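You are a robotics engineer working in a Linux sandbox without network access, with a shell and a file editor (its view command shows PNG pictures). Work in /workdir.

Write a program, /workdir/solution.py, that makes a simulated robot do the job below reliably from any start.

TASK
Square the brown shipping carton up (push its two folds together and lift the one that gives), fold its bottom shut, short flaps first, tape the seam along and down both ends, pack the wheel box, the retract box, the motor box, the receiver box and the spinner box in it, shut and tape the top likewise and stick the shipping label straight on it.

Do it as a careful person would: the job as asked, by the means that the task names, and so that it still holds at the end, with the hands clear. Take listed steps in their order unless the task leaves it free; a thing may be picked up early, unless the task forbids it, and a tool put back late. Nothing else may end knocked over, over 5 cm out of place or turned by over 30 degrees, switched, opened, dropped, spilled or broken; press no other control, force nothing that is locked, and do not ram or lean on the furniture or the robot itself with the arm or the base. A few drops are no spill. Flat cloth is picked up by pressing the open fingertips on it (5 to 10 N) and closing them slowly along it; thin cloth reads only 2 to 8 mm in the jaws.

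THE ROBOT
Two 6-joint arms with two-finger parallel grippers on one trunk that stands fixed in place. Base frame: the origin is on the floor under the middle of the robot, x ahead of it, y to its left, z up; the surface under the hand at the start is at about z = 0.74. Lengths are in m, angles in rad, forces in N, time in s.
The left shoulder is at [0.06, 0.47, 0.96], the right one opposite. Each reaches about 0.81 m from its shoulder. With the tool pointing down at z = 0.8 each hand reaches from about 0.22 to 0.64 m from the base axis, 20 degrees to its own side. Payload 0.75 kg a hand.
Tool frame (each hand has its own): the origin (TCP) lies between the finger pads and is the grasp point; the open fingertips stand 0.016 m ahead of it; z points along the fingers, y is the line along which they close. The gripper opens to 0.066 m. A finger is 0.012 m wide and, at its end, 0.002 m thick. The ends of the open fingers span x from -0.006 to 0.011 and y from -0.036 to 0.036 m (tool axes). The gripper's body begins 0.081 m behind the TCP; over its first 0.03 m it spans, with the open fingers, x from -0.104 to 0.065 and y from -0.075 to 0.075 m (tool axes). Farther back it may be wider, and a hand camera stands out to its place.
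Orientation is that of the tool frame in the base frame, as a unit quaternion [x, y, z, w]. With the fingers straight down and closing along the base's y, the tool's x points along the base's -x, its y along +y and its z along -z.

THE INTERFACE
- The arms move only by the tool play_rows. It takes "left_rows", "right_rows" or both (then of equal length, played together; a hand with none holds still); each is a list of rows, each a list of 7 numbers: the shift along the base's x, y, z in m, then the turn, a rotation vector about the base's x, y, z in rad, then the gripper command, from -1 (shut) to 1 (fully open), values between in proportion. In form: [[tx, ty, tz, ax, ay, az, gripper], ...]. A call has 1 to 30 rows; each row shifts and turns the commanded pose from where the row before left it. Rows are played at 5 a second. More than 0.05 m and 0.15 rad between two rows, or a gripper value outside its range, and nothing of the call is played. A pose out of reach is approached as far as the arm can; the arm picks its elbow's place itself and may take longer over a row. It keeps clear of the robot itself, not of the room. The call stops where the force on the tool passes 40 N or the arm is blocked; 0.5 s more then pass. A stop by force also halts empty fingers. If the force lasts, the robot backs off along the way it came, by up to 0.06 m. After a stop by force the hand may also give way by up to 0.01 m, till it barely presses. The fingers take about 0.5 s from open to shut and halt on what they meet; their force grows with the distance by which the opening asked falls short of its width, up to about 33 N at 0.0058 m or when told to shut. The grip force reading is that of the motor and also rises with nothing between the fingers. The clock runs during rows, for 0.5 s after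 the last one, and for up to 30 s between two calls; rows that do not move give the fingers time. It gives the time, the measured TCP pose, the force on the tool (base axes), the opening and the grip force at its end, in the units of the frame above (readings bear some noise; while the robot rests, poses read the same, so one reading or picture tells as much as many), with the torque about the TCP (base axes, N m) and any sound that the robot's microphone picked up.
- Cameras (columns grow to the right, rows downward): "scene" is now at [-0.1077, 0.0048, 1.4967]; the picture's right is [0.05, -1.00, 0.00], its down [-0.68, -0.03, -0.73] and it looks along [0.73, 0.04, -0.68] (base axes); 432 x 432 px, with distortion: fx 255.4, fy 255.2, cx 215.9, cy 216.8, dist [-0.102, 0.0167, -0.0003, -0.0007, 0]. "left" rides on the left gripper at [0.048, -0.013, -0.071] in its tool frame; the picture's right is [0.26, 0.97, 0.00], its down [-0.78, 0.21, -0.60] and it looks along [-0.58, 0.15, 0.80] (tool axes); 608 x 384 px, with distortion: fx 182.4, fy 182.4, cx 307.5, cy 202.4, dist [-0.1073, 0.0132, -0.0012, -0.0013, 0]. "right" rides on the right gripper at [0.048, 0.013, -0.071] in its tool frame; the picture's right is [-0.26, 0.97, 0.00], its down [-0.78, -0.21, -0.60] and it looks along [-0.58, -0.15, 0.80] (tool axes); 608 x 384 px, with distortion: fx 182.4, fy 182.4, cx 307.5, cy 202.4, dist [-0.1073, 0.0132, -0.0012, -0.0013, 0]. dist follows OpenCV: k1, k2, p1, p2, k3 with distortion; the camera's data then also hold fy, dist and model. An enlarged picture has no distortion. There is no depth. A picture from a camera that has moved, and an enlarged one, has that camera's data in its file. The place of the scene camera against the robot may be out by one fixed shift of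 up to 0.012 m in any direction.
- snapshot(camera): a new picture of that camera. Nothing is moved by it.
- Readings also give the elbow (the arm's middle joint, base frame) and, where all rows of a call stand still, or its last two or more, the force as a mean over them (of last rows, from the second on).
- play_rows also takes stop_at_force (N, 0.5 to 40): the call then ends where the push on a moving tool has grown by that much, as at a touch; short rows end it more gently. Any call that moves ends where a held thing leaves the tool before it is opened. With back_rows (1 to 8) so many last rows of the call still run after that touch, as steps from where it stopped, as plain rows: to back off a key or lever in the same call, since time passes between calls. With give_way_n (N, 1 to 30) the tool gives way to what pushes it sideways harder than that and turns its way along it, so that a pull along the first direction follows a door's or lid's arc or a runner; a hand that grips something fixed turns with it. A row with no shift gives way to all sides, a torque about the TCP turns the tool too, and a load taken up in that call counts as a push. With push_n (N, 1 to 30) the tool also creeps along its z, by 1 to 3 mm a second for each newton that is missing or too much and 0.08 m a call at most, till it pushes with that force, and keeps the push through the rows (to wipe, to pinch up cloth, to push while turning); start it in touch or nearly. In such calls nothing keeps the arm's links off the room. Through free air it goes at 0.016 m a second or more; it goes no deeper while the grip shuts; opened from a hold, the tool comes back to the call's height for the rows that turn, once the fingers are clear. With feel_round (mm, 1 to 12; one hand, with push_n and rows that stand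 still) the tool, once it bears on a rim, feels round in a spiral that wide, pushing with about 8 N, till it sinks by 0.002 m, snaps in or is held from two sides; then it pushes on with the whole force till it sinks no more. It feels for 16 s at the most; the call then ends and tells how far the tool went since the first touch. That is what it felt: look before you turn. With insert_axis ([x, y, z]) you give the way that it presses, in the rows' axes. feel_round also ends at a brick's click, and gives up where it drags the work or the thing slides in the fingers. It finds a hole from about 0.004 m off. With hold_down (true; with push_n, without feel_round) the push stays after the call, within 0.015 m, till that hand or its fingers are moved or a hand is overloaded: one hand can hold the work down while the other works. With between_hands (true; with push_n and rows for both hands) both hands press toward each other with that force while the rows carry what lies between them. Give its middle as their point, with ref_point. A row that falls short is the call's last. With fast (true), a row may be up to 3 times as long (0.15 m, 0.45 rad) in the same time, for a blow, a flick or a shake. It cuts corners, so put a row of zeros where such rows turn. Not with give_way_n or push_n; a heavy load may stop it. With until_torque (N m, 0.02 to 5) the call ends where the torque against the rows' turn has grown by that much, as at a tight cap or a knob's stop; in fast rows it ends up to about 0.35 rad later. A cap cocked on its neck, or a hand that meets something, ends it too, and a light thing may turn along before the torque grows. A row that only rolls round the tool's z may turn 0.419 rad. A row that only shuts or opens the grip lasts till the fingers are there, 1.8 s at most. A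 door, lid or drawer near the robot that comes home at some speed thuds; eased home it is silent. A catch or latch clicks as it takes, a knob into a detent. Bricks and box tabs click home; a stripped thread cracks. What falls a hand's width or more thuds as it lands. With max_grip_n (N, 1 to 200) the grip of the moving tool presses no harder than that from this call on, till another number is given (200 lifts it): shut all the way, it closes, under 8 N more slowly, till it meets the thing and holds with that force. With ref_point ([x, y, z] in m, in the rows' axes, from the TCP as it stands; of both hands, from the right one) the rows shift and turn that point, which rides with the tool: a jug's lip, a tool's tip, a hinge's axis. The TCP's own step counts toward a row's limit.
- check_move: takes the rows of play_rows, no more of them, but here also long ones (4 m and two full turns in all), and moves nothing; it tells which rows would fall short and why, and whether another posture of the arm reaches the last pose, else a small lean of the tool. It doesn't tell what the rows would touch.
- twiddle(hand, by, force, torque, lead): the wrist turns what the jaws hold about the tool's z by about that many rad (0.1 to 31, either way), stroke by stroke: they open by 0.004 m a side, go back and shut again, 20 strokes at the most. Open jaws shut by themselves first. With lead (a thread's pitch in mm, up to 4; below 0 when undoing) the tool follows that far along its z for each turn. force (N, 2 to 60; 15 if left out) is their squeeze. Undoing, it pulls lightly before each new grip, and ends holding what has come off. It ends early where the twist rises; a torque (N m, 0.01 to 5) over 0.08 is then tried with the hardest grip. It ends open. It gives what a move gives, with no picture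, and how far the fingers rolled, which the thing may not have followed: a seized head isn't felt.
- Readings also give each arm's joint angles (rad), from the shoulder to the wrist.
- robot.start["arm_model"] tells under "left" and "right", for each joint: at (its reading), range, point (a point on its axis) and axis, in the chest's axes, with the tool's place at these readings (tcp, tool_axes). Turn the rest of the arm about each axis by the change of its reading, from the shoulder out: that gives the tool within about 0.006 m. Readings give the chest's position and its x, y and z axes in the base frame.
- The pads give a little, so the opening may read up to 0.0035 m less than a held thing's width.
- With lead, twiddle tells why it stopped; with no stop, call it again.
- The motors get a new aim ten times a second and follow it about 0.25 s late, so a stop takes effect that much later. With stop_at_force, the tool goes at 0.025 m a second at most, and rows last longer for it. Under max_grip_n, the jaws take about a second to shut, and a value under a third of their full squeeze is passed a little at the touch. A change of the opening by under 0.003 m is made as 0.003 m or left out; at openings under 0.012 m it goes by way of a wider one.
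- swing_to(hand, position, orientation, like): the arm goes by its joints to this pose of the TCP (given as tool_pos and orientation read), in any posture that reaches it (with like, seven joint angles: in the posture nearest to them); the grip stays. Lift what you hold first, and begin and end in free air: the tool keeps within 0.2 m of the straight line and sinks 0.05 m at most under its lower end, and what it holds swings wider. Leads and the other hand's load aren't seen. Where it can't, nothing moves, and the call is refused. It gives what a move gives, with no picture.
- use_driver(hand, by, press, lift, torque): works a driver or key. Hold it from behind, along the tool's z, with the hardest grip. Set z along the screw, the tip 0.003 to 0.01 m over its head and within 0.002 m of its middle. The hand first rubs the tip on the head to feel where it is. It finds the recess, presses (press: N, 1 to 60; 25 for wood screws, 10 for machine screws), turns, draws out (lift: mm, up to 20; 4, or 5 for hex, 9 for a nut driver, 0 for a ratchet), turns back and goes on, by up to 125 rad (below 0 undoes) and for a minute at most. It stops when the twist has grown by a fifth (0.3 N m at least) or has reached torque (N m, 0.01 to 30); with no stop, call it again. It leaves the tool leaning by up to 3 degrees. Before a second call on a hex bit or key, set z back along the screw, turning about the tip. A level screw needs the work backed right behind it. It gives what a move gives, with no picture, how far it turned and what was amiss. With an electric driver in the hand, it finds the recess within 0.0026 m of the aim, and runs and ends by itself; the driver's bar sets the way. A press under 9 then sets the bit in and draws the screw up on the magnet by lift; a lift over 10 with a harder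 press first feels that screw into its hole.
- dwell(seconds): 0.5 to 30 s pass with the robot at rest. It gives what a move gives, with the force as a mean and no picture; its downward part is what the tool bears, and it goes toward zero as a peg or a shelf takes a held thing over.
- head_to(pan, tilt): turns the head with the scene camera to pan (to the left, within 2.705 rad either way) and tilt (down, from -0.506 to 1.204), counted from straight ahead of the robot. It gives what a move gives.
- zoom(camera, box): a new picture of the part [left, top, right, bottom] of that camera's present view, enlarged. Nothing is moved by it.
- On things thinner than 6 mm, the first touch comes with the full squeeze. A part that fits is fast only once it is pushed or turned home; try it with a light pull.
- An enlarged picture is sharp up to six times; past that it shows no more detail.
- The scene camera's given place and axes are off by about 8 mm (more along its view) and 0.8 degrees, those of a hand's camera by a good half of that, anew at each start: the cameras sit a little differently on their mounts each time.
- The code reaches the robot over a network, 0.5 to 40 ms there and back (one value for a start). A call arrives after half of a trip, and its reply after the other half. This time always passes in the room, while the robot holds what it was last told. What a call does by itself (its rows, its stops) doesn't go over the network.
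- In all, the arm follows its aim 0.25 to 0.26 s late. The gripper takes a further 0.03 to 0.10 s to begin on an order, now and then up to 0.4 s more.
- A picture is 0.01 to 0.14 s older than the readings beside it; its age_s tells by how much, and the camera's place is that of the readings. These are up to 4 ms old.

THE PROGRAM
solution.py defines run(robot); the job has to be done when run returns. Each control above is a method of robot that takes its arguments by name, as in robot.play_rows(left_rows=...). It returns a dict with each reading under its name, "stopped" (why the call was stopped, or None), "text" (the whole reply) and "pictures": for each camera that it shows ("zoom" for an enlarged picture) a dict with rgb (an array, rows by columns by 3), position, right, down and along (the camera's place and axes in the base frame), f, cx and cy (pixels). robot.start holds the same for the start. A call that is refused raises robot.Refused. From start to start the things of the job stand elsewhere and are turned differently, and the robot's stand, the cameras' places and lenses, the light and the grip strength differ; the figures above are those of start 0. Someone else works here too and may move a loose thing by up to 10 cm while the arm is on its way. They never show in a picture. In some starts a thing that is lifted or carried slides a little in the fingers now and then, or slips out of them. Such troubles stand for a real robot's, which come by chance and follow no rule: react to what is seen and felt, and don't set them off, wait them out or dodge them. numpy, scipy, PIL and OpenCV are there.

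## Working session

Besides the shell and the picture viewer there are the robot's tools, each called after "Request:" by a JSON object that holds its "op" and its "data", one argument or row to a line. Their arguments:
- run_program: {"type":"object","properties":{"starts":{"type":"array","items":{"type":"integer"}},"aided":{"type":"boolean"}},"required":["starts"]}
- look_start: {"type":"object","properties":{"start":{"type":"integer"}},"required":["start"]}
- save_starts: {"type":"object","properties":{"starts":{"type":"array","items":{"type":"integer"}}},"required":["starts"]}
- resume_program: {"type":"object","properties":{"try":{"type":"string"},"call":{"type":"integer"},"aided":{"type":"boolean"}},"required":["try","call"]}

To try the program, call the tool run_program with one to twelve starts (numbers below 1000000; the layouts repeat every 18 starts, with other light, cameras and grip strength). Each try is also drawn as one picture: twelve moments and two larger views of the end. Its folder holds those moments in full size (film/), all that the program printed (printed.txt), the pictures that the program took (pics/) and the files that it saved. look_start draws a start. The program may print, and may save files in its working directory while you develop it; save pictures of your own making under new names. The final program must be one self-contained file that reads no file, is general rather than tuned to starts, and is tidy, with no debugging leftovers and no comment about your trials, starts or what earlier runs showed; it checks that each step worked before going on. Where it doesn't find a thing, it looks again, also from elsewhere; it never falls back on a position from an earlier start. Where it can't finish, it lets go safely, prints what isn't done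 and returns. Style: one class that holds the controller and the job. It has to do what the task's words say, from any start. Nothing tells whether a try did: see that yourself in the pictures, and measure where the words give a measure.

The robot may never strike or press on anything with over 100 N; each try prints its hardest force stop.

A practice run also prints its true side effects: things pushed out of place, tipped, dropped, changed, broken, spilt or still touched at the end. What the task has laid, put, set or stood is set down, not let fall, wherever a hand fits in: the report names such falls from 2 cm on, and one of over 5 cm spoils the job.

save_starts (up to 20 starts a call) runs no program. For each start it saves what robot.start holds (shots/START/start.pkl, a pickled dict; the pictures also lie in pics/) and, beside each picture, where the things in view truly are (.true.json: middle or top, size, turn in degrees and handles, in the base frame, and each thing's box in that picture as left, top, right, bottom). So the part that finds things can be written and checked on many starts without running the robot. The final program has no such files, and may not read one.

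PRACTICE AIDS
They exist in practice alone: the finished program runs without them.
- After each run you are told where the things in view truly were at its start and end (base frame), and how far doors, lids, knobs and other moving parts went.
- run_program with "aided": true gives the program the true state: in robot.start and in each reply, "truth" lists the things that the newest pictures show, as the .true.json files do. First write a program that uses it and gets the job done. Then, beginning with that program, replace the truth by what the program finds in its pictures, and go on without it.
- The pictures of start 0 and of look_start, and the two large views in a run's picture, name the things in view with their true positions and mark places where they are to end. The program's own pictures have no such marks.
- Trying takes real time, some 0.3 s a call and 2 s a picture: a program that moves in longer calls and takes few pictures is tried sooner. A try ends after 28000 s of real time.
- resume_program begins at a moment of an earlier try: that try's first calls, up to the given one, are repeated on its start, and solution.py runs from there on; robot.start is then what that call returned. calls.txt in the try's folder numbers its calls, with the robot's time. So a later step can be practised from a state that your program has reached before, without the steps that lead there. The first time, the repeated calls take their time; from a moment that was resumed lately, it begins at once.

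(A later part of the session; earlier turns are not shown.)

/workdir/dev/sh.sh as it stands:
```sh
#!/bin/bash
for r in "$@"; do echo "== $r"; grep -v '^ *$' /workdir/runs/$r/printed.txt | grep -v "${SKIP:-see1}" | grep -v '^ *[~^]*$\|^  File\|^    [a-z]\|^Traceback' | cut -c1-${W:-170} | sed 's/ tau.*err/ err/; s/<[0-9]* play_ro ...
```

Request:
{"op": "resume_program", "data": {
  "try": "105_start55",
  "call": 673,
  "aided": true
}}

```text
start 55: the program ran to its end; ended at 846 s after 61 calls; force stops 1, the hardest at 40 N; side effects: ship label is still touched; spares carton right is still touched; picture: runs/106_start55/film.png
truly, at the start (base frame, m): wheel box middle [0.37, -0.4, 0.755], turned -113.0 degrees; brown shipping carton inside top [0.287, 0.048, 0.828], turned -81.0 degrees; retract box middle [0.528, -0.247, 0.756], turned 24.0 degrees; motor box middle [0.321, -0.295, 0.76], turned 160.0 degrees; receiver box middle [0.419, -0.266, 0.752], turned 126.0 degrees; spinner box middle [0.481, -0.389, 0.761], turned -28.0 degrees; shipping label middle [0.458, 0.476, 0.815], turned -93.0 degrees; brown shipping carton left wall middle [0.325, 0.09, 0.749], turned to 2.0 degrees (shut 90.0, open 0.0); brown shipping carton left top flap middle [0.414, 0.103, 0.749], turned to 0.0 degrees (shut 90.0, open 0.0); brown shipping carton back wall middle [0.357, -0.113, 0.752], turned to 178.0 degrees (shut 90.0, open 0.0); brown shipping carton left bottom flap middle [0.237, 0.076, 0.749], turned to 0.0 degrees (shut 90.0, open 0.0); brown shipping carton front top flap middle [0.424, 0.069, 0.742], turned to 0.0 degrees (shut 90.0, open 0.0); brown shipping carton back bottom flap middle [0.264, -0.127, 0.752], turned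 to 0.0 degrees (shut 90.0, open 0.0); brown shipping carton back top flap middle [0.449, -0.099, 0.752], turned to 0.0 degrees (shut 90.0, open 0.0); brown shipping carton front bottom flap middle [0.238, 0.041, 0.742], turned to 0.0 degrees (shut 90.0, open 0.0); red tape gun middle [0.467, 0.309, 0.769], turned 3.0 degrees
truly, at the end (base frame, m): brown shipping carton middle [0.375, -0.087, 0.792], turned -139.0 degrees; shipping label middle [0.29, 0.404, 1.002], turned -89.0 degrees; red tape gun middle [0.463, 0.314, 0.769], turned 5.0 degrees; label feeder middle [0.484, 0.475, 0.777], turned -93.0 degrees; brown shipping carton right top flap middle [0.262, -0.072, 0.839], turned to 90.7 degrees (shut 90.0, open 0.0); brown shipping carton front top flap middle [0.347, -0.054, 0.843], turned to 89.7 degrees (shut 90.0, open 0.0); brown shipping carton right wall middle [0.228, -0.099, 0.792], turned to 91.8 degrees (shut 90.0, open 0.0); brown shipping carton left top flap middle [0.379, 0.033, 0.839], turned to 89.7 degrees (shut 90.0, open 0.0); brown shipping carton back top flap middle [0.294, 0.016, 0.844], turned to 89.4 degrees (shut 90.0, open 0.0); brown shipping carton left wall middle [0.413, 0.06, 0.792], turned to 91.8 degrees (shut 90.0, open 0.0); brown shipping carton back wall middle [0.266, 0.048, 0.792], turned to 88.2 degrees (shut 90.0, open 0.0)
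truly, parts that move: brown shipping carton left wall turns from 90 (shut) to 0 (open) degrees: 2 at the start, 2 to 102.8 on the way, 91.8 at the end; brown shipping carton left top flap turns from 90 (shut) to 0 (open) degrees: 0 at the start, -1.4 to 93.3 on the way, 89.7 at the end; brown shipping carton back wall turns from 90 (shut) to 0 (open) degrees: 178 at the start, 77.2 to 178 on the way, 88.2 at the end; brown shipping carton left bottom flap turns from 90 (shut) to 0 (open) degrees: 0 at the start, -0.4 to 168.6 on the way, 89.7 at the end; brown shipping carton front top flap turns from 90 (shut) to 0 (open) degrees: 0 at the start, -39.3 to 90.3 on the way, 89.7 at the end; brown shipping carton back bottom flap turns from 90 (shut) to 0 (open) degrees: 0 at the start, -20.7 to 90.3 on the way, 90 at the end; brown shipping carton back top flap turns from 90 (shut) to 0 (open) degrees: 0 at the start, -40.6 to 90.3 on the way, 89.4 at the end; brown shipping carton front bottom flap turns from 90 (shut) to 0 (open) degrees: 0 at the start, -3.4 to 90.3 on the way, 90 at the end
```

```bash
cd /workdir; head -40 runs/106_start55/printed.txt | cut -c1-200
```

```text
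   [678] f1 see3 q0.77 359,49,39,90 u 90,90,90,90: kbf=90 ktf=90 fbf=90 ftf=90 lbf=90 ltf=90 lw=92 rbf=90 rtf=91 true 359,55,792 yaw 39
[681]  | l p 362,404,975 e -18,-98,33 r 58,-57,-74 g 27
[682]  | l p 379,501,935 e -2,-1,-7 r -1,1,0 g 27
[685]  | l p 380,502,816 e -1,-1,-4 r -0,1,-0 g 27
[686]  | l p 381,503,818 e -1,-0,-2 r -0,0,0 g 27
[687]  | l p 381,502,819 e -1,-1,-1 r 0,0,-0 g 27
[688]  | l p 411,484,820 e -0,1,-0 r 0,0,0 g 27
[689]  | l p 412,485,825 e 2,2,5 r -0,-1,0 g 1
  <690 play_rows> left hand OOR: row 9 (row 9: the arm would meet the robot's body; short by 0.003 m and 0.0 rad)
[690]  | l p 331,489,826 e 15,-1,-84 r 0,-0,-0 g 0
[691]  | l p 328,486,905 e 12,-3,-85 r -0,0,-0 g 0
[692]  | l p 364,334,854 e 68,271,-85 r -54,16,88 g 0
  <693 play_rows> stopped in row 15 (left hand): the force on the tool passed its limit at 40 N (the readings are from after the stop); the commanded pose is now the measured one
[693]  | l p 351,91,882 e 55,28,-57 r -11,-2,11 g 0
Trouble: a move was cut short (stopped in row 15 (left hand): the force on the tool passed its limit at 40 N (the readings are from after the stop); the commanded pose is now the measured one).
[694]  | l p 351,92,882 e -0,0,-0 r -0,0,0 g 20 | r p 329,-381,1056 e -1,-1,-4 r -0,1,-0 g 66
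[695]  | l p 356,96,1056 e 5,5,-4 r 1,1,1 g 20
[696]  | r p 329,-380,1056 e -1,0,-4 r -0,1,-0 g 66
[697]  | l p 333,384,1065 e 3,4,5 r 1,0,0 g 66
   [704] f11 see3 q0.84 323,-24,41,89 u 99,90,89,90: ktf=90 ftf=90 ltf=90 lw=92 rbf=90 rtf=91 true 320,-20,792 yaw 41
Trouble: the label is not found.
[708]  | l p 330,381,1056 e 0,1,-4 r 0,1,0 g 66 | r p 329,-380,1057 e -1,-0,-3 r -0,0,-0 g 66
[709]  | r p 329,-380,1057 e -1,0,-3 r -0,0,-0 g 66
[710]  | l p 329,380,1056 e -1,0,-4 r 0,1,-0 g 66
   [716] f20 see3 q0.77 323,-25,41,90 u 104,90,88,91: ktf=90 ftf=90 ltf=90 lw=92 rbf=90 rtf=91 true 320,-20,792 yaw 41
Trouble: the label is not found.
[720]  | l p 330,380,1056 e -0,0,-4 r 0,1,-0 g 66 | r p 329,-380,1058 e -1,-0,-2 r -0,0,-0 g 66
[721]  | r p 330,-381,1058 e -0,-1,-2 r -0,0,-0 g 66
[722]  | l p 329,380,1057 e -1,0,-3 r 0,1,0 g 66
   [728] f29 see3 q0.84 324,-25,41,90 u 111,90,89,92: ktf=89 ftf=90 ltf=90 lw=92 rbf=90 rtf=91 true 320,-20,792 yaw 41
Trouble: the label is not found.
GAVE UP
[732]  | l p 330,380,1058 e -0,0,-2 r 0,1,0 g 66 | r p 330,-381,1058 e -0,-1,-2 r -0,0,-0 g 66
[733]  | r p 329,-380,1058 e -1,-0,-2 r -0,0,-0 g 66
[734]  | l p 330,380,1058 e -0,0,-2 r 0,0,0 g 66
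                                                                                                                                                                                                        
```

```bash
cd /workdir; grep -h 'OOR' runs/0[7-9]*/printed.txt runs/10*/printed.txt | sed 's/<[0-9]* play_rows>//' | cut -c1-170 | sed 's/rows\? [0-9, -]*/row N /g' | sort | uniq -c | sort -rn | head -20; grep -l 'would meet' runs/*/printed.txt | wc -l; grep -h 'would meet' runs/*/printed.txt | cut -c1-200 | tail -8
```

```text
     23    right hand OOR: row N (row N : the arm would meet the robot's body; short by 0.005 m and 0.017 rad)
     13    right hand OOR: row N (row N : the arm would meet the robot's body; short by 0.014 m and 0.017 rad)
     12    right hand OOR: row N (row N : the arm would meet the robot's body; short by 0.013 m and 0.017 rad)
     12    right hand OOR: row N (row N : the arm would meet the robot's body; short by 0.004 m and 0.017 rad)
     10    right hand OOR: row N (row N : the arm would meet the robot's body; short by 0.006 m and 0.017 rad)
      7    right hand OOR: row N (row N : the arm would meet the robot's body; short by 0.015 m and 0.017 rad)
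      7    right hand OOR: row N (row N : the arm would meet the robot's body; short by 0.006 m and 0.035 rad)
      7    right hand OOR: row N (row N : the arm would meet the robot's body; short by 0.003 m and 0.017 rad)
      6    right hand OOR: row N (row N : the arm would meet the robot's body; short by 0.017 m and 0.122 rad)
      5    right hand OOR: row N (row N : the arm would meet the robot's body; short by 0.017 m and 0.105 rad)
      5    right hand OOR: row N (row N : the arm would meet the robot's body; short by 0.005 m and 0.035 rad)
      4    right hand OOR: row N (row N : the arm would meet the robot's body; short by 0.016 m and 0.122 rad)
      4    right hand OOR: row N (row N : the arm would meet the robot's body; short by 0.007 m and 0.035 rad)
      4    right hand OOR: row N (row N : the arm would meet the robot's body; short by 0.007 m and 0.017 rad)
      4    right hand OOR: row N (row N : the arm would meet the robot's body; short by 0.004 m and 0.035 rad)
      3    right hand OOR: row N (row N : the arm would meet the robot's body; short by 0.016 m and 0.105 rad)
      3    right hand OOR: row N (row N : the arm would meet the robot's body; short by 0.014 m and 0.105 rad)
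      3    right hand OOR: row N (row N : the arm would meet the robot's body; short by 0.007 m and 0.07 rad)
      3    right hand OOR: row N (row N : the arm would meet the robot's body; short by 0.006 m and 0.052 rad)
      2    right hand OOR: row N (row N : the arm would meet the robot's body; short by 0.017 m and 0.0 rad)
15
  <1013 play_rows> right hand OOR: row 1 (row 1: the arm would meet the robot's body; short by 0.006 m and 0.035 rad)
  <1014 play_rows> right hand OOR: row 1 (row 1: the arm would meet the robot's body; short by 0.005 m and 0.017 rad)
  <1015 play_rows> right hand OOR: row 1 (row 1: the arm would meet the robot's body; short by 0.006 m and 0.017 rad)
  <718 play_rows> left hand OOR: row 8 (row 8: the arm would meet the robot's body; short by 0.006 m and 0.0 rad)
  <751 play_rows> left hand OOR: row 1 (row 1: the arm would meet the robot's body; short by 0.007 m and 0.035 rad) / the left wrist leant on something, up to 20 N
  <761 play_rows> left hand OOR: row 6 (row 6: the arm would meet the robot's body; short by 0.009 m and 0.0 rad)
  <712 play_rows> left hand OOR: row 8 (row 8: the arm would meet the robot's body; short by 0.007 m and 0.0 rad)
  <690 play_rows> left hand OOR: row 9 (row 9: the arm would meet the robot's body; short by 0.003 m and 0.0 rad)
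```

```bash
cd /workdir; for f in $(grep -l 'OOR' runs/0[7-9]*/printed.txt runs/10*/printed.txt); do echo "$f $(grep -c OOR $f): $(grep OOR $f | head -2 | cut -c1-130 | tr '\n' '|')"; done; for r in $(grep -l 'left hand OOR: row [68]' runs/*/printed.txt); do echo $r; grep -A6 'left hand OOR: row [68]' $r | cut -c1-160; done
```

```text
runs/071_start0/printed.txt 1:   <86 play_rows> right hand OOR: row 22 (row 22: the arm is stretched; short by 0.013 m and 0.122 rad)|
runs/071_start12/printed.txt 1:   <126 play_rows> right hand OOR: row 22 (row 22: the arm is stretched; short by 0.006 m and 0.052 rad)|
runs/071_start8/printed.txt 1:   <87 play_rows> right hand OOR: row 22 (row 22: the arm is stretched; short by 0.007 m and 0.07 rad)|
runs/074_start12/printed.txt 6:   <173 play_rows> left hand OOR: row 2 (row 2: the arm would meet the robot's body; short by 0.019 m and 0.0 rad)|  <174 play_rows> left hand OOR: row 1 (row 1: the arm would meet the robot's body; short by 0.008 m and 0.07 rad)|
runs/079_start12/printed.txt 6:   <175 play_rows> left hand OOR: row 1 (row 1: the arm would meet the robot's body; short by 0.005 m and 0.07 rad)|  <176 play_rows> left hand OOR: row 1 (row 1: the arm would meet the robot's body; short by 0.004 m and 0.017 rad)|
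runs/084_start21/printed.txt 2:   <211 play_rows> left hand OOR: row 2 (row 2: the arm would meet the other arm; short by 0.009 m and 0.017 rad)|  <212 play_rows> right hand OOR: row 1 (row 1: the arm would meet the other arm; short by 0.036 m and 0.07 rad)|
runs/089_start27/printed.txt 1:   <210 play_rows> left hand OOR: row 2 (row 2: the arm is stretched; short by 0.004 m and 0.0 rad)|
runs/091_start38/printed.txt 22:   <77 play_rows> right hand OOR: row 5 (row 5: the arm would meet the robot's body; short by 0.004 m and 0.0 rad)|  <78 play_rows> right hand OOR: row 1 (row 1: the arm would meet the robot's body; short by 0.005 m and 0.017 rad)|
runs/091_start39/printed.txt 10:   <79 play_rows> right hand OOR: row 5 (row 5: the arm would meet the robot's body; short by 0.004 m and 0.0 rad)|  <80 play_rows> right hand OOR: row 1 (row 1: the arm would meet the robot's body; short by 0.006 m and 0.017 rad)|
runs/091_start40/printed.txt 2:   <334 play_rows> right hand OOR: row 1 (row 1: the arm can't take that pose from this posture; short by 0.007 m and 0.017 rad)|  <335 play_rows> right hand OOR: row 1 (row 1: the arm can't take that pose from this posture; short by 0.023 m and 0.0 rad)|
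runs/100_start48/printed.txt 142:   <490 play_rows> right hand OOR: row 1 (row 1: the arm would meet the robot's body; short by 0.014 m and 0.017 rad)|  <491 play_rows> right hand OOR: row 1 (row 1: the arm would meet the robot's body; short by 0.007 m and 0.07 rad)|
runs/100_start50/printed.txt 1:   <718 play_rows> left hand OOR: row 8 (row 8: the arm would meet the robot's body; short by 0.006 m and 0.0 rad)|
runs/100_start52/printed.txt 2:   <751 play_rows> left hand OOR: row 1 (row 1: the arm would meet the robot's body; short by 0.007 m and 0.035 rad) / the left wri|  <761 play_rows> left hand OOR: row 6 (row 6: the arm would meet the robot's body; short by 0.009 m and 0.0 rad)|
runs/100_start58/printed.txt 1:   <712 play_rows> left hand OOR: row 8 (row 8: the arm would meet the robot's body; short by 0.007 m and 0.0 rad)|
runs/100_start59/printed.txt 1:   <799 play_rows> left hand OOR: row 1 (row 1: the arm can't take that pose from this posture; short by 0.0 m and 0.052 rad)|
runs/106_start55/printed.txt 1:   <690 play_rows> left hand OOR: row 9 (row 9: the arm would meet the robot's body; short by 0.003 m and 0.0 rad)|
runs/100_start50/printed.txt
  <718 play_rows> left hand OOR: row 8 (row 8: the arm would meet the robot's body; short by 0.006 m and 0.0 rad)
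   [722] f88 see1 q0.98 359,48,37,89 u 96,92,88,94: kbf=90 ktf=90 fbf=90 ftf=90 lbf=90 ltf=90 lw=92 rbf=90 rtf=92 true 357,47,792 yaw 37
   [741] f90 see3 q0.85 360,46,38,89 u 96,92,88,94: kbf=90 ktf=90 ftf=90 lbf=90 ltf=90 lw=92 in 355,44,748 yaw 37
   [756] f91 see3 q0.85 361,44,38,89 u 96,92,88,94: kbf=90 ktf=90 ftf=90 lbf=90 ltf=90 lw=92 in 356,43,748 yaw 38
[758] end label s,w,z -4,41,-4 yaw -1 tilt 0 ft [0.845, 0.845] age 0 e 2,-1,-3 F 6,-3,2
SAVED 23stick 759 t 907
ALL DONE
runs/100_start52/printed.txt
  <761 play_rows> left hand OOR: row 6 (row 6: the arm would meet the robot's body; short by 0.009 m and 0.0 rad)
   [765] f94 see1 q0.93 362,54,40,89 u 103,98,91,99: kbf=90 ktf=90 fbf=90 ftf=90 lbf=90 ltf=90 lw=92 rtf=92 true 357,56,792 yaw 40
   [784] f96 see3 q0.81 360,52,40,89 u 103,98,91,99: kbf=90 ktf=90 ftf=90 lbf=90 ltf=90 lw=92 in 351,53,748 yaw 41
   [799] f97 see3 q0.82 359,52,41,89 u 103,98,91,99: kbf=90 ktf=90 ftf=90 lbf=90 ltf=90 lw=92 in 351,53,748 yaw 41
[801] end label s,w,z -14,39,-4 yaw -4 tilt 0 ft [0.845, 0.845] age 0 e -2,-3,-3 F 6,-3,2
SAVED 24stick 802 t 956
ALL DONE
runs/100_start58/printed.txt
  <712 play_rows> left hand OOR: row 8 (row 8: the arm would meet the robot's body; short by 0.007 m and 0.0 rad)
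   [716] f90 see1 q0.96 367,57,41,89 u 98,89,86,94: kbf=90 ktf=89 ftf=89 lbf=90 ltf=90 lw=92 rbf=90 rtf=91 true 364,63,792 yaw 41
   [735] f92 see3 q0.80 367,53,41,90 u 98,89,86,94: ktf=89 ftf=89 lbf=90 ltf=90 lw=92 in 360,59,748 yaw 41
   [750] f93 see3 q0.82 366,54,41,90 u 98,89,86,94: ktf=89 ftf=89 lbf=90 ltf=90 lw=92 in 360,59,748 yaw 41
[752] end label s,w,z -1,49,-3 yaw -1 tilt 1 ft [0.845, 0.847] age 0 e -2,1,-3 F 7,-2,2
SAVED 23stick 753 t 911
ALL DONE
```

```bash
cd /workdir; grep -n swing runs/105_start54/calls.txt; ls runs/105_start54/film; cat src/e_carton.py | sed -n 1,250p
```

```text
747:747 878.7 s swing_to
00_0s.png
01_70s.png
02_217s.png
03_361s.png
04_454s.png
05_499s.png
06_557s.png
07_606s.png
08_686s.png
09_779s.png
10_887s.png
11_950s.png

    # The carton

    def axes(self):
        """The carton's middle on the floor, the way of its seam and the way to the left of that."""
        return vec(*self.place[:2], 0), heading(self.place[2]), heading(self.place[2] + 90)

    def near(self, x, y, seam, within):
        return np.linalg.norm((self.place[:3] - vec(x, y, seam)) * vec(1, 1, 0.002)) < within

    def insist(self, action, done, failure):
        for _ in range(3):
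            if done():
                return
            action()
        if not done():
            raise RuntimeError(failure)

    def hover(self, poses):
        """Bring the hands to the poses that the function gives, anew if the carton has been moved meanwhile."""
        for _ in range(4):
            self.travel(**poses())
            if self.survey(['scene']) < 0.012:
                return
        raise RuntimeError('the carton does not stay in its place')

    def slide_flat(self, goal):
        """Press two fingertips on the flat carton and slide it, the tips trailing."""
        def spots(place):
            return {h: vec(*place[:2], TABLE + 0.01) + heading(place[2]) * 0.13 * SIDE[h] for h in HANDS}

        def ways():
            return {h: unit(spots(goal)[h] - spots(self.place)[h]) for h in HANDS}

        def tips(place, rise):
            return {h: tip_at(p + Z * rise, leaning(ways()[h] * vec(15, 8, 0), x=-X)) for h, p in spots(place).items()}

        self.jaws.update(left=-1, right=-1)
        self.hover(lambda: tips(self.place, 0.055 + 2 * WIDE * sin(self.place[3])))
        self.glide(0.015, **tips(self.place, 0.008))
        self.settle(*HANDS)
        self.glide(0.01, {h: -Z * 5 for h in HANDS}, **tips(self.place, 0))
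        self.glide(0.008, {h: ways()[h] * 5 - Z * 5 for h in HANDS}, **tips(goal, 0))
        self.rise(0.86, *HANDS)
        self.place[:3] = goal
        self.survey(['scene'], shear=10 if self.place[3] > 5 else 0)

    def pop_open(self, height):
        """Push the two folds together at their creases, lift the right one and lead it up till the walls stand square.

        The fingers first sweep the place beside the folds clear and feel for the table there.
        """
        def tips(shear, share=0.0, gap=0.0, rise=0.0):
            c, d, W = self.axes()
            fold = c + d * (LONG + WIDE - 0.11 * share) + W * (0.02 - 0.015 * share) + Z * rise
            other = fold - d * 2 * (LONG + WIDE * cos(shear)) + Z * (height + 2 * WIDE * (sin(shear) - sin(2)))
            lean, upright = np.interp(shear, [60, 88], [20, 42]), not 0 <= gap <= 0.004
            level = table['left'] + np.interp(shear, [45, 58], [0.003, 0.005])
            return {'left': tip_at(fold + d * (0.003 + gap) + Z * level, leaning(d * (lean - 10 * upright), x=W), 0.003),
                    'right': tip_at(other - d * (0.003 + gap) + Z * table['right'], leaning(-d * (25 - 13 * upright), x=W), 0.003)}

        def squeeze(force, lift, *shears, share=0.0):
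            d = self.axes()[1]
            push = {'left': -d * force, 'right': d * force + Z * lift}
            self.glide(0.011, push, **in_step([tips(shear, share) for shear in shears]))

        def gives():
            squeeze(3, 0, 2)
            squeeze(7, 0, 2)
            flat = self.span()
            for shear, force in ((9, 8), (15, 11), (24, 12), (31, 12), (32, 16)):
                if not 2 * (LONG + WIDE) - 0.009 < flat < self.span() + 0.06:
                    return False
                squeeze(force, 2, shear)
                if shear > 30 and flat - 0.06 < self.span() < flat - 0.007:
                    return True
            return False

        table = dict.fromkeys(HANDS, TABLE)
        self.jaws.update(left=-1, right=-1)
        self.hover(lambda: tips(2, 0, -0.025, 0.07))
        self.glide(0.02, **tips(2, 0, -0.025, 0.017))
        self.glide(0.012, left=tips(2, 0, 0.014, 0.017)['left'], right=tips(2, 0, 0.03, 0.017)['right'])
        self.glide(0.012, **tips(2, 0, 0.014, 0.013))
        self.settle(*HANDS, tries=2)
        onto_table = {h: [tips(2, 0, 0.014, rise)[h]] * 2 for h, rise in zip(HANDS, (-0.006, -0.012))}
        self.glide(0.006, dict.fromkeys(HANDS, -Z * 5), **onto_table)
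        table = {h: np.clip(placed(self.pose(h), Z * TIP)[2], TABLE - 0.002, TABLE + 0.0015) for h in HANDS}
        self.relax(*HANDS)
        self.glide(0.008, **in_step([tips(2, 0, 0.014, 0.003), tips(2, 0, 0.003)]))
        self.settle(*HANDS, within=0.0012, tries=3)
        try:
            if gives():
                for shear, force, share in ((45, 8, 0), (58, 6, 0), (58, 5, 1), (75, 5, 1), (90, 4.5, 1)):
                    squeeze(force, 1, shear, share=share)
                squeeze(1.5, 0, 75, 60, 45, 33, share=1)
                self.place += np.r_[-self.axes()[1][:2] * 0.1, 0, 24]
            else:
                squeeze(2, 0, 2)
        finally:
            self.jaws['right'] = -0.6
            self.glide(0.01, **{h: shifted(self.target(h), self.axes()[1] * 0.025 * SIDE[h] + Z * 0.004) for h in HANDS})
        self.rise(0.95, *HANDS)
        self.park(*HANDS)
        self.survey(shear=20)

    def stand_up(self):
        """Take the lying carton by the flap of its top wall, draw it nearer, tip it up over its far edge and set it down."""
        def grasp(depth, rise):
            c, d, W = self.axes()
            edge = c + W * (half - depth) - d * aside + Z * (TABLE + height + rise)
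            return tip_at(edge, turn(d, 40) @ frame(heading(self.place[2] - 65), y=-Z))

        def tipped(angle, rise=0.0):
            x, y, seam = self.place[:3] + (STAND_PLACE - X * (half + height / 2) - self.place[:3]) * min(angle / 55, 1)
            d, W, pitch = heading(seam), heading(seam + 90), max(angle + 6, 40)
            foot = vec(x, y, TABLE - 0.004 + rise) - W * half - d * aside
            hinge = foot + turn(d, angle) @ (W * (2 * half - FLAP) + Z * height)
            return tip_at(hinge + turn(d, pitch) @ W * (FLAP - 0.022), turn(d, pitch) @ frame(heading(seam - 65), y=-Z))

        half, aside = TALL + BOARD + FLAP, 0.02 * cos(self.place[3])
        self.jaws['right'] = 1
        height = 1.5 * BOARD + 2 * WIDE * sin(self.place[3])
        self.hover(lambda: {'right': grasp(-0.01, 0.1)})
        self.expected = [('on stilts', np.r_[STAND_PLACE, self.place[3]], self.upper, self.lower)]
        self.glide(0.02, right=grasp(0.004, 0.015))
        self.settle('right')
        self.glide(0.015, right=grasp(0.028, -0.004))
        self.jaws['right'] = -1
        self.glide(0.008, right=grasp(0.028, 0.028))
        self.glide(0.02, right=[tipped(angle) for angle in (15, 30, 45, 55, 65, 75)])
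        self.glide(0.012, right=[tipped(83, 0.012), tipped(90, 0.022), tipped(90, 0.022)])
        self.glide(0.006, right=tipped(90))
        self.grip(right=0.3)
        self.glide(right=shifted(tipped(90), tipped(90)[1] @ Z * -0.05))
        self.park('right')
        self.tell_apart()

    def twist_square(self):
        """Take the short flaps and bend the walls' creases past square, so that they spring back to square.

        Each short flap is tilted in while its corner with the near long flap is open, lest it catch on that flap's end.
        """
        def grasps(place, radius, **tilts):
            c, d, u = vec(*place[:2], self.middle()[2] + TALL), heading(place[2]), heading(place[2] + place[3])
            axes = {h: turn(u, -tilts.get(h, 0) * SIDE[h]) for h in HANDS}
            reach = d * LONG - u * 0.01 + np.cross(u, Z) * BOARD / 2
            return {h: tip_at(c + reach * SIDE[h] + axes[h] @ Z * radius, axes[h] @ frame(-Z, x=u)) for h in HANDS}

        self.jaws.update(left=0.3, right=0.3)
        self.hover(lambda: grasps(self.place, 0.113))
        self.settle(*HANDS, within=0.003)
        self.glide(0.015, **grasps(self.place, 0.053))
        self.grip(left=-1, right=-1)
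        if min(map(self.gap, HANDS)) > 0.0012:
            stages = ((60, 0, 0), (72, 0, 9), (95, 0, 9), (115, 0, 9), (130, 9, 9), (150, 9, 9), (150, 9, 9), (120, 9, 9), (92, 9, 9))
            self.glide(0.02, **in_step([grasps(np.r_[STAND_PLACE, shear], 0.058, left=a, right=b) for shear, a, b in stages]))
            self.place, self.upper[1::2] = np.r_[STAND_PLACE, 90], 6
            self.grip(left=0.3, right=0.3)
            self.glide(**grasps(self.place, 0.11))
        self.grip(left=0.3, right=0.3)
        self.rise(1.05, *HANDS)
        self.park(*HANDS)
        self.survey(shear=15, flaps=3)

    def square_up(self):
        flat = vec(FLAT_X, np.clip(placed(self.find_gun(), ROLL)[1] - 0.32, 0.01, 0.06), 90)
        heights = itertools.cycle((0.0091, 0.008, 0.0102))
        for _ in range(14):
            x, y, seam, shear = self.place
            if self.stance == 'on stilts':
                if shear > 82:
                    return
                self.twist_square()
            elif shear > 18 and 0.435 < x < 0.52 and -0.14 < y < 0.02 and abs(seam - 90) < 20:
                self.stand_up()
            elif shear < 18 and self.near(*flat, 0.015):
                self.pop_open(next(heights))
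            else:
                self.slide_flat(flat)
        raise RuntimeError('the carton does not open and stand square')

    def on_flap(self, index, angle, radius, gap):
        """A point that is `gap` off the outer face of an upper flap at this angle."""
        c, d, W = self.axes()
        out, hinge = (-W, d, W, -d)[index], self.middle()[2] + TALL + BOARD * (index % 2 == 0)
        return (c + out * ((WIDE, LONG)[index % 2] - radius * sin(angle) + gap * cos(angle))
                + Z * (hinge + radius * cos(angle) + gap * sin(angle)))

    def start_short_flaps(self):
        """Fold the short flaps part way with the pad of one open finger each: the walls shear under a push that can slide."""
        def pads(angle, gap=0.004, radius=0.06):
            c, d, W = self.axes()
            lean = np.interp(angle, [10, 65], [4, 28])
            return {h: tip_at(self.on_flap(2 - side, angle, radius, gap), leaning(d * side * lean, x=W), 0.003, 0.02 * side)
                    for h, side in SIDE.items()}

        self.jaws.update(left=0.2, right=0.2)
        self.hover(lambda: pads(0, 0.014, 0.11))
        self.settle(*HANDS, within=0.003)
        self.glide(0.02, **pads(0, 0.014))
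        self.glide(0.01, **in_step([pads(angle) for angle in range(5, 76, 10)]))
        self.glide(**in_step([pads(55), pads(35, 0.012), pads(30, 0.04, 0.11)]))
        self.upper[1::2] = 35
        self.park(*HANDS)
        self.survey(shear=10, flaps=6)

    def short_flap_tips(self, angle, gap=0.004, radius=0.06):
        lean = np.interp(angle, [130, 150, 170], [20, 0, -15])
        radius = radius if angle <= 130 else 0.045
        outs = {h: self.axes()[1] * SIDE[h] for h in HANDS}
        return {h: tip_at(self.on_flap(2 - SIDE[h], angle, radius, gap), leaning(out * lean, x=-out), 0.008)
                for h, out in outs.items()}

    def fold_short_flaps(self):
        """Bend both short flaps far into the carton, so that they spring back no farther than to level."""
        tips = self.short_flap_tips
        self.jaws.update(left=-1, right=-1)
        self.hover(lambda: tips(20, 0.045, 0.08))
        self.glide(0.02, **tips(25, 0.02))
        self.settle(*HANDS, within=0.003)
        self.glide(**in_step([tips(angle) for angle in range(30, 131, 10)]))
        self.glide(0.008, **in_step([tips(angle) for angle in (140, 150, 160, 170, 170)]))
        if max(np.linalg.norm(self.miss(h)[:3]) for h in HANDS) > 0.025:
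            raise RuntimeError('the short flaps do not fold in')
        self.glide(0.02, **in_step([tips(150), tips(125)]))
        self.rise(self.middle()[2] + 0.17, *HANDS)
        self.upper[1::2] = 95
        self.park(*HANDS)
        self.survey(flaps=3)

    def carry(self, goal):
        """Move the open carton by its left long flap."""
        def grasp(place, rise):
            d, W, out = heading(place[2]), heading(place[2] + 90), -self.upper[2]
            spot = vec(*place[:2], top + rise) + W * (WIDE + BOARD / 2 + (FLAP - 0.015) * sin(out))
            return tip_at(spot, leaning(d * 12, x=d))

        top = self.middle()[2] + TALL + BOARD + FLAP
        self.jaws['left'] = 0.2
        self.hover(lambda: {'left': grasp(self.place, 0.03)})
        self.settle('left', within=0.003)
        self.glide(left=grasp(self.place, -0.03))
        self.grip(left=-1)
        self.glide(left=[grasp(self.place[:3] + (goal - self.place[:3]) * t, 0.012) for t in (0, 0.33, 0.66, 1)])
        self.place[:3] = goal
        self.glide(0.012, left=grasp(self.place, -0.028))
        self.grip(left=0.2)
        self.rise(top + 0.05, 'left')
        self.park('left')
```

```bash
cd /workdir; sed -n 715,760p runs/105_start54/calls.txt | awk '{printf "%s:%s:%s ", $1,$2,$4}'; echo; cat src/f_tape.py
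```

```text
715:818.3:play_rows 716:819.4:play_rows 717:825.2:play_rows 718:825.9:play_rows 719:826.7:play_rows 720:827.4:play_rows 721:828.2:play_rows 722:829.0:play_rows 723:830.2:play_rows 724:832.3:play_rows 725:835.5:play_rows 726:839.2:play_rows 727:841.2:play_rows 728:842.7:play_rows 729:844.4:play_rows 730:845.3:play_rows 731:846.1:play_rows 732:847.0:play_rows 733:847.8:play_rows 734:848.5:play_rows 735:849.8:play_rows 736:852.0:play_rows 737:853.7:play_rows 738:859.1:play_rows 739:860.2:play_rows 740:865.4:play_rows 741:868.9:play_rows 742:869.6:play_rows 743:870.8:play_rows 744:872.4:play_rows 745:874.1:play_rows 746:877.9:play_rows 747:878.7:swing_to 748:878.8:snapshot 749:878.8:zoom 750:879.7:play_rows 751:879.7:zoom 752:879.8:zoom 753:879.8:zoom 754:881.3:zoom 755:881.3:zoom 756:881.4:zoom 757:883.9:play_rows 758:884.0:zoom 759:886.4:play_rows 760:886.5:zoom 

    # Tape

    def fit_gun(self, camera, x, y, yaws):
        """Pose of the tape gun that lies on the table with its roll near x, y; None if it is not seen there."""
        def pose_of(place):
            return compose(flat_pose(*place, TABLE + 0.029), (-ROLL, np.eye(3)))

        view = self.look(camera, vec(x, y, TABLE), 0.5)
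        place, quality = self.locate(gun_layers(), [view], pose_of, [vec(x, y, yaw) for yaw in yaws], vec(0.02, 0.02, 20))
        return pose_of(place) if quality > 0.5 else None

    def find_gun(self):
        self.park('left')
        for camera in ('scene', 'left'):
            spots = self.patches(self.look(camera), 'gun', TABLE + 0.05, 0.035)[:4]
            for x, y in sorted(spots, key=lambda spot: -spot[1]):
                if lay := self.fit_gun(camera, x, y, range(0, 360, 45)):
                    return lay
        raise RuntimeError('the tape gun is not found')

    def grip_gun(self, upright=False):
        """Grip the gun where it lies, and give its pose."""
        def hand(rise):
            return shifted(gun_grasp(lay, 12 if upright or cramped(lay) else GUN_LEAN), Z * rise)

        for _ in range(4):
            lay = self.find_gun()
            self.jaws['left'] = 0.7
            self.travel(left=hand(0.1))
            last, lay = lay, self.fit_gun('left', *placed(lay, ROLL)[:2], [bearing(lay[1] @ X)])
            if not lay or not alike(lay, last):
                continue
            for shift, rise in ((0.03, 0.045), (0.015, 0)):
                self.glide(shift, left=hand(rise))
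                self.settle('left')
            self.grip(5, left=-1)
            self.relax('left')
            if self.holds_gun():
                return lay
            self.release_gun()
        raise RuntimeError('the tape gun cannot be gripped')

    def holds_gun(self):
        return 0.014 < self.gap('left') < 0.03

    def release_gun(self):
        self.grip(left=0.7)
        self.relax('left')
        self.glide(left=[shifted(self.target('left'), Z * rise) for rise in (0.03, 0.15)])

    def slide_gun(self, lay, goal):
        self.glide(0.012, {'left': Z * 2}, left=[compose(compose(goal, invert(lay)), self.target('left'))] * 2)
        self.release_gun()

    def take_gun(self):
        """Lift the gun; one that lies too near the trunk for the leaning hand is slid forward first."""
        lay = self.grip_gun()
        self.gun_home = self.gun_home or lay
        if cramped(lay):
            self.slide_gun(lay, shifted(lay, X * (0.39 - placed(lay, GUN_PINCH)[0])))
            lay = self.grip_gun()
        self.gun_place, self.gun = lay, compose(invert(gun_grasp(lay)), lay)
        self.glide(left=self.gun_path())

    def gun_path(self):
        """From the table till the gun hangs: the handle rises first, so that its weight does not twist it."""
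        p, R = self.gun_place
        return [gun_grasp((p + vec((x - p[0]) * share, 0, rise), R @ turn(Y, angle)))
                for angle, x, share, rise in ((20, 0.57, 0.4, 0.012), (40, 0.535, 0.8, 0.025), (60, 0.465, 1, 0.045), (70, 0.375, 1, 0.12))]

    def return_gun(self):
        """Lay the gun down and see that it lies as it did before."""
        self.relax('left')
        if self.gun and self.holds_gun():
            self.travel(left=self.gun_path()[-1])
            self.glide(left=self.gun_path()[::-1] + [shifted(gun_grasp(self.gun_place), Z * 0.012)])
            self.settle('left', within=0.004, tries=1)
            self.gun = None
            self.glide(0.006, {'left': -Z * 2}, left=gun_grasp(self.gun_place))
            self.release_gun()
        self.gun = None
        self.insist(lambda: self.slide_gun(self.grip_gun(upright=True), self.gun_home),
                    lambda: alike(self.find_gun(), self.gun_home), 'the tape gun is not back in its place')
        self.gun_home = None

    def feel_gun(self):
        """Show the gun to the scene camera to see how it sits in the fingers."""
        def pose_of(x):
            return compose(self.gun, (pad + x[:3] - spin(x[3:]) @ pad, spin(x[3:])))

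        self.travel(left=self.roller(0.08, 0.93 - self.top(), 48, 0.2))
        self.settle('left', within=0.004)
        hand, pad = self.pose('left'), invert(self.gun)[0]
        view = self.look('scene', placed(compose(hand, self.gun), ROLL), 0.45)
        x, quality = self.locate(gun_layers(), [view], lambda x: compose(hand, pose_of(x)),
                                 [vec(slid, 0, 0, 0, twist, 0) for slid in (0, 0.02) for twist in (-0.15, 0, 0.15)],
                                 vec(0.008, 0.0005, 0.005, 0.005, 0.12, 0.005))
        if quality < 0.4 or not self.holds_gun():
            raise RuntimeError('the tape gun is not in the hand')
        self.gun = pose_of(x)

    def roller(self, along, rise, slope, aside=0.0):
        """The left hand's pose for the roller along the seam and over the top, the handle at a slope to the seam."""
        c, d, W = self.axes()
        spot = c + d * along + W * aside + Z * (self.top() + rise)
        slopes, most = (slope - np.arange(12), 0.588) if slope > 75 else (slope + np.arange(6), 0.598)
        poses = [compose((spot, frame(W, x=-d * cos(a) - Z * sin(a))), invert(self.gun)) for a in slopes]
        return next((pose for pose in poses if stretch('left', pose) < most), poses[-1])

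    def side_hold(self, rise):
        c, d, W = self.axes()
        way = heading(self.place[2] - 115)
        return tip_at(c - d * 0.02 - W * 0.065 + Z * (self.top() + rise), leaning(way * 35, x=-way), 0.003)

    def roller_place(self):
        """How far the roller is along the seam and over the top, in mm."""
        c, d, W = self.axes()
        at = placed(self.pose('left'), self.gun[0]) - c
        return vec(at @ d, at[2] - self.top()) * 1000

    def roll(self, *marks, bearing_on=None):
        """Lead the roller through marks of place along and up (mm), slope, and push along and up.

        Where it bears on a wall (0) or on the top (1), that part of its place is taken as felt, so that the push is true.
        """
        d = self.axes()[1]
        for *place, slope, onward, upward in marks:
            if bearing_on is not None:
                place[bearing_on] += np.clip(self.roller_place() - place, -20, 20)[bearing_on]
            self.glide(0.01, {'left': d * onward + Z * upward}, left=self.roller(*vec(*place) / 1000, slope))
        return self.roller_place()

    def tape_near_end(self):
        """Roll up the near wall and set the roller down just beyond the edge, for the tape bridges only a short gap."""
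        self.glide(left=[self.roller(*mark) for mark in ((-0.1, 0.02, 85, 0.19), (-0.17, 0, 95, 0.12), (-0.16, -0.025, 104), (-0.15, -0.04, 111))])
        self.settle('left', tries=2)
        self.heard = ''
        self.roll((-136, -40, 112, 3, 0))
        wall = self.roll((-136, -40, 112, 4, 0), bearing_on=0)[0]
        self.roll((wall, -20, 110, 4, 1), (wall, -5, 108, 4, 1))
        if 'rip' not in self.heard:
            self.glide(left=self.roller(-0.16, 0, 104))
            raise RuntimeError('the tape does not take hold on the near wall')
        for rise in (28, 40):
            self.roll((wall, rise - 18, 106, 3.5, 1), (wall, rise - 7, 104, 3, 1), (-103, rise, 102, 0.5, 1), (-103, 25, 102, 0, 0))
            self.settle('left', within=0.003, tries=2)
            along, over = self.roll((-103, 10, 102, 0, -5))
            self.relax('left')
            if along > -121 and over > -8:
                return
        raise RuntimeError('the roller does not get over the near edge')

    def tape_along(self):
        """The roller holds the flaps from here on, so the right hand makes way and holds the carton at its side."""
        self.relax('right')
        self.glide(right=self.seam_hold(0.03))
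        self.jaws['right'] = -1
        self.glide(right=[self.side_hold(0.03), self.side_hold(0.008)])
        self.settle('right')
        self.glide(0.01, {'right': -Z * 10}, right=self.side_hold(0))
        self.roll((-85, 10, 100, 1, -7), (-45, 10, 90, 1, -7), (30, 10, 75, 1, -7), (95, 10, 50, 1, -7), bearing_on=1)

    def tape_far_end(self):
        """Roll down the far wall and tilt the gun till its blade cuts."""
        self.roll((125, 12, 40, 0, -6))
        for out, down in ((140, -20), (148, -25), (155, -30)):
            if self.roll((out, 2, 32, 0, -2), (out, down, 24, 0, 0))[1] < -5:
                self.roll((136, down, 20, -3, 0))
                if self.roll((136, down - 2, 20, -3, 0), (136, -32, 18, -3, 0), bearing_on=0)[1] < -18:
                    break
        else:
            raise RuntimeError('the roller does not get down the far wall')
        self.strips.append('snap' not in self.heard)
        self.heard = ''
        for rise in (-38, -46):
            if 'snap' not in self.heard:
                self.roll((136, rise, 18, -3, 0), bearing_on=0)
        wall, rise = self.roller_place()
        for slope in range(30, 80, 6):
            if 'snap' not in self.heard:
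                self.roll((wall + 3, rise, slope, -1, 0))
        self.roll((170, -45, 45, 0, 0))
        self.glide(left=[self.roller(0.17, 0.03, 65), self.roller(0.12, 0.03, 75, 0.17)])

    def tape_seam(self):
        """Tape the held flaps: up the near wall, along the seam and down the far wall."""
        self.bring_to_tape_place()
        self.hold_long_flaps()
        self.take_gun()
        self.feel_gun()
        self.tape_near_end()
        self.tape_along()
        self.tape_far_end()
        self.rise(self.top() + 0.06, 'right')
        self.park('right')
        self.return_gun()
        self.survey(flaps=15)

    def tape_shows(self, view, marks):
        """Whether the tape, which is redder than the board, is seen at these places along the seam and over the top."""
        def redness(*asides):
            pixels = project(view, line + W * vec(*asides)[:, None, None])
            return np.median(sample(view['rgb'][..., 0], pixels) / (sample(view['rgb'][..., 1], pixels) + 0.001), axis=0)

        c, d, W = self.axes()
        line = np.array([c + d * along + Z * (self.top() + rise) for along, rise in marks])
        return redness(-0.008, 0, 0.008) > 1.04 * redness(-0.06, -0.05, 0.05, 0.06)

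    def taped(self):
        """Whether the long flaps lie shut under a whole strip, or two, that covers the seam and goes down both walls."""
        if self.upper[::2].min() < 80 or not (any(self.strips) or len(self.strips) > 1):
            return False
        c, d, W = self.axes()
        near, far = ([(side * (LONG + BOARD), -down) for down in (0.012, 0.02, 0.028)] for side in (-1, 1))
        seam = [(along, 0) for along in np.linspace(-0.112, 0.104, 25)]
        self.travel(left=(c + d * 0.22 + W * 0.02 + Z * (self.top() + 0.03), leaning(W * 15, x=d)))
        behind = self.look('left', c + d * LONG + Z * (self.top() - 0.03), 0.2)
        self.park('left')
        return self.tape_shows(behind, far).all() and self.tape_shows(self.look('scene', self.middle(), 0.4), seam + near).all()

    def seal(self):
        self.insist(self.tape_seam, self.taped, 'the seam is not taped')
        self.strips = []
```

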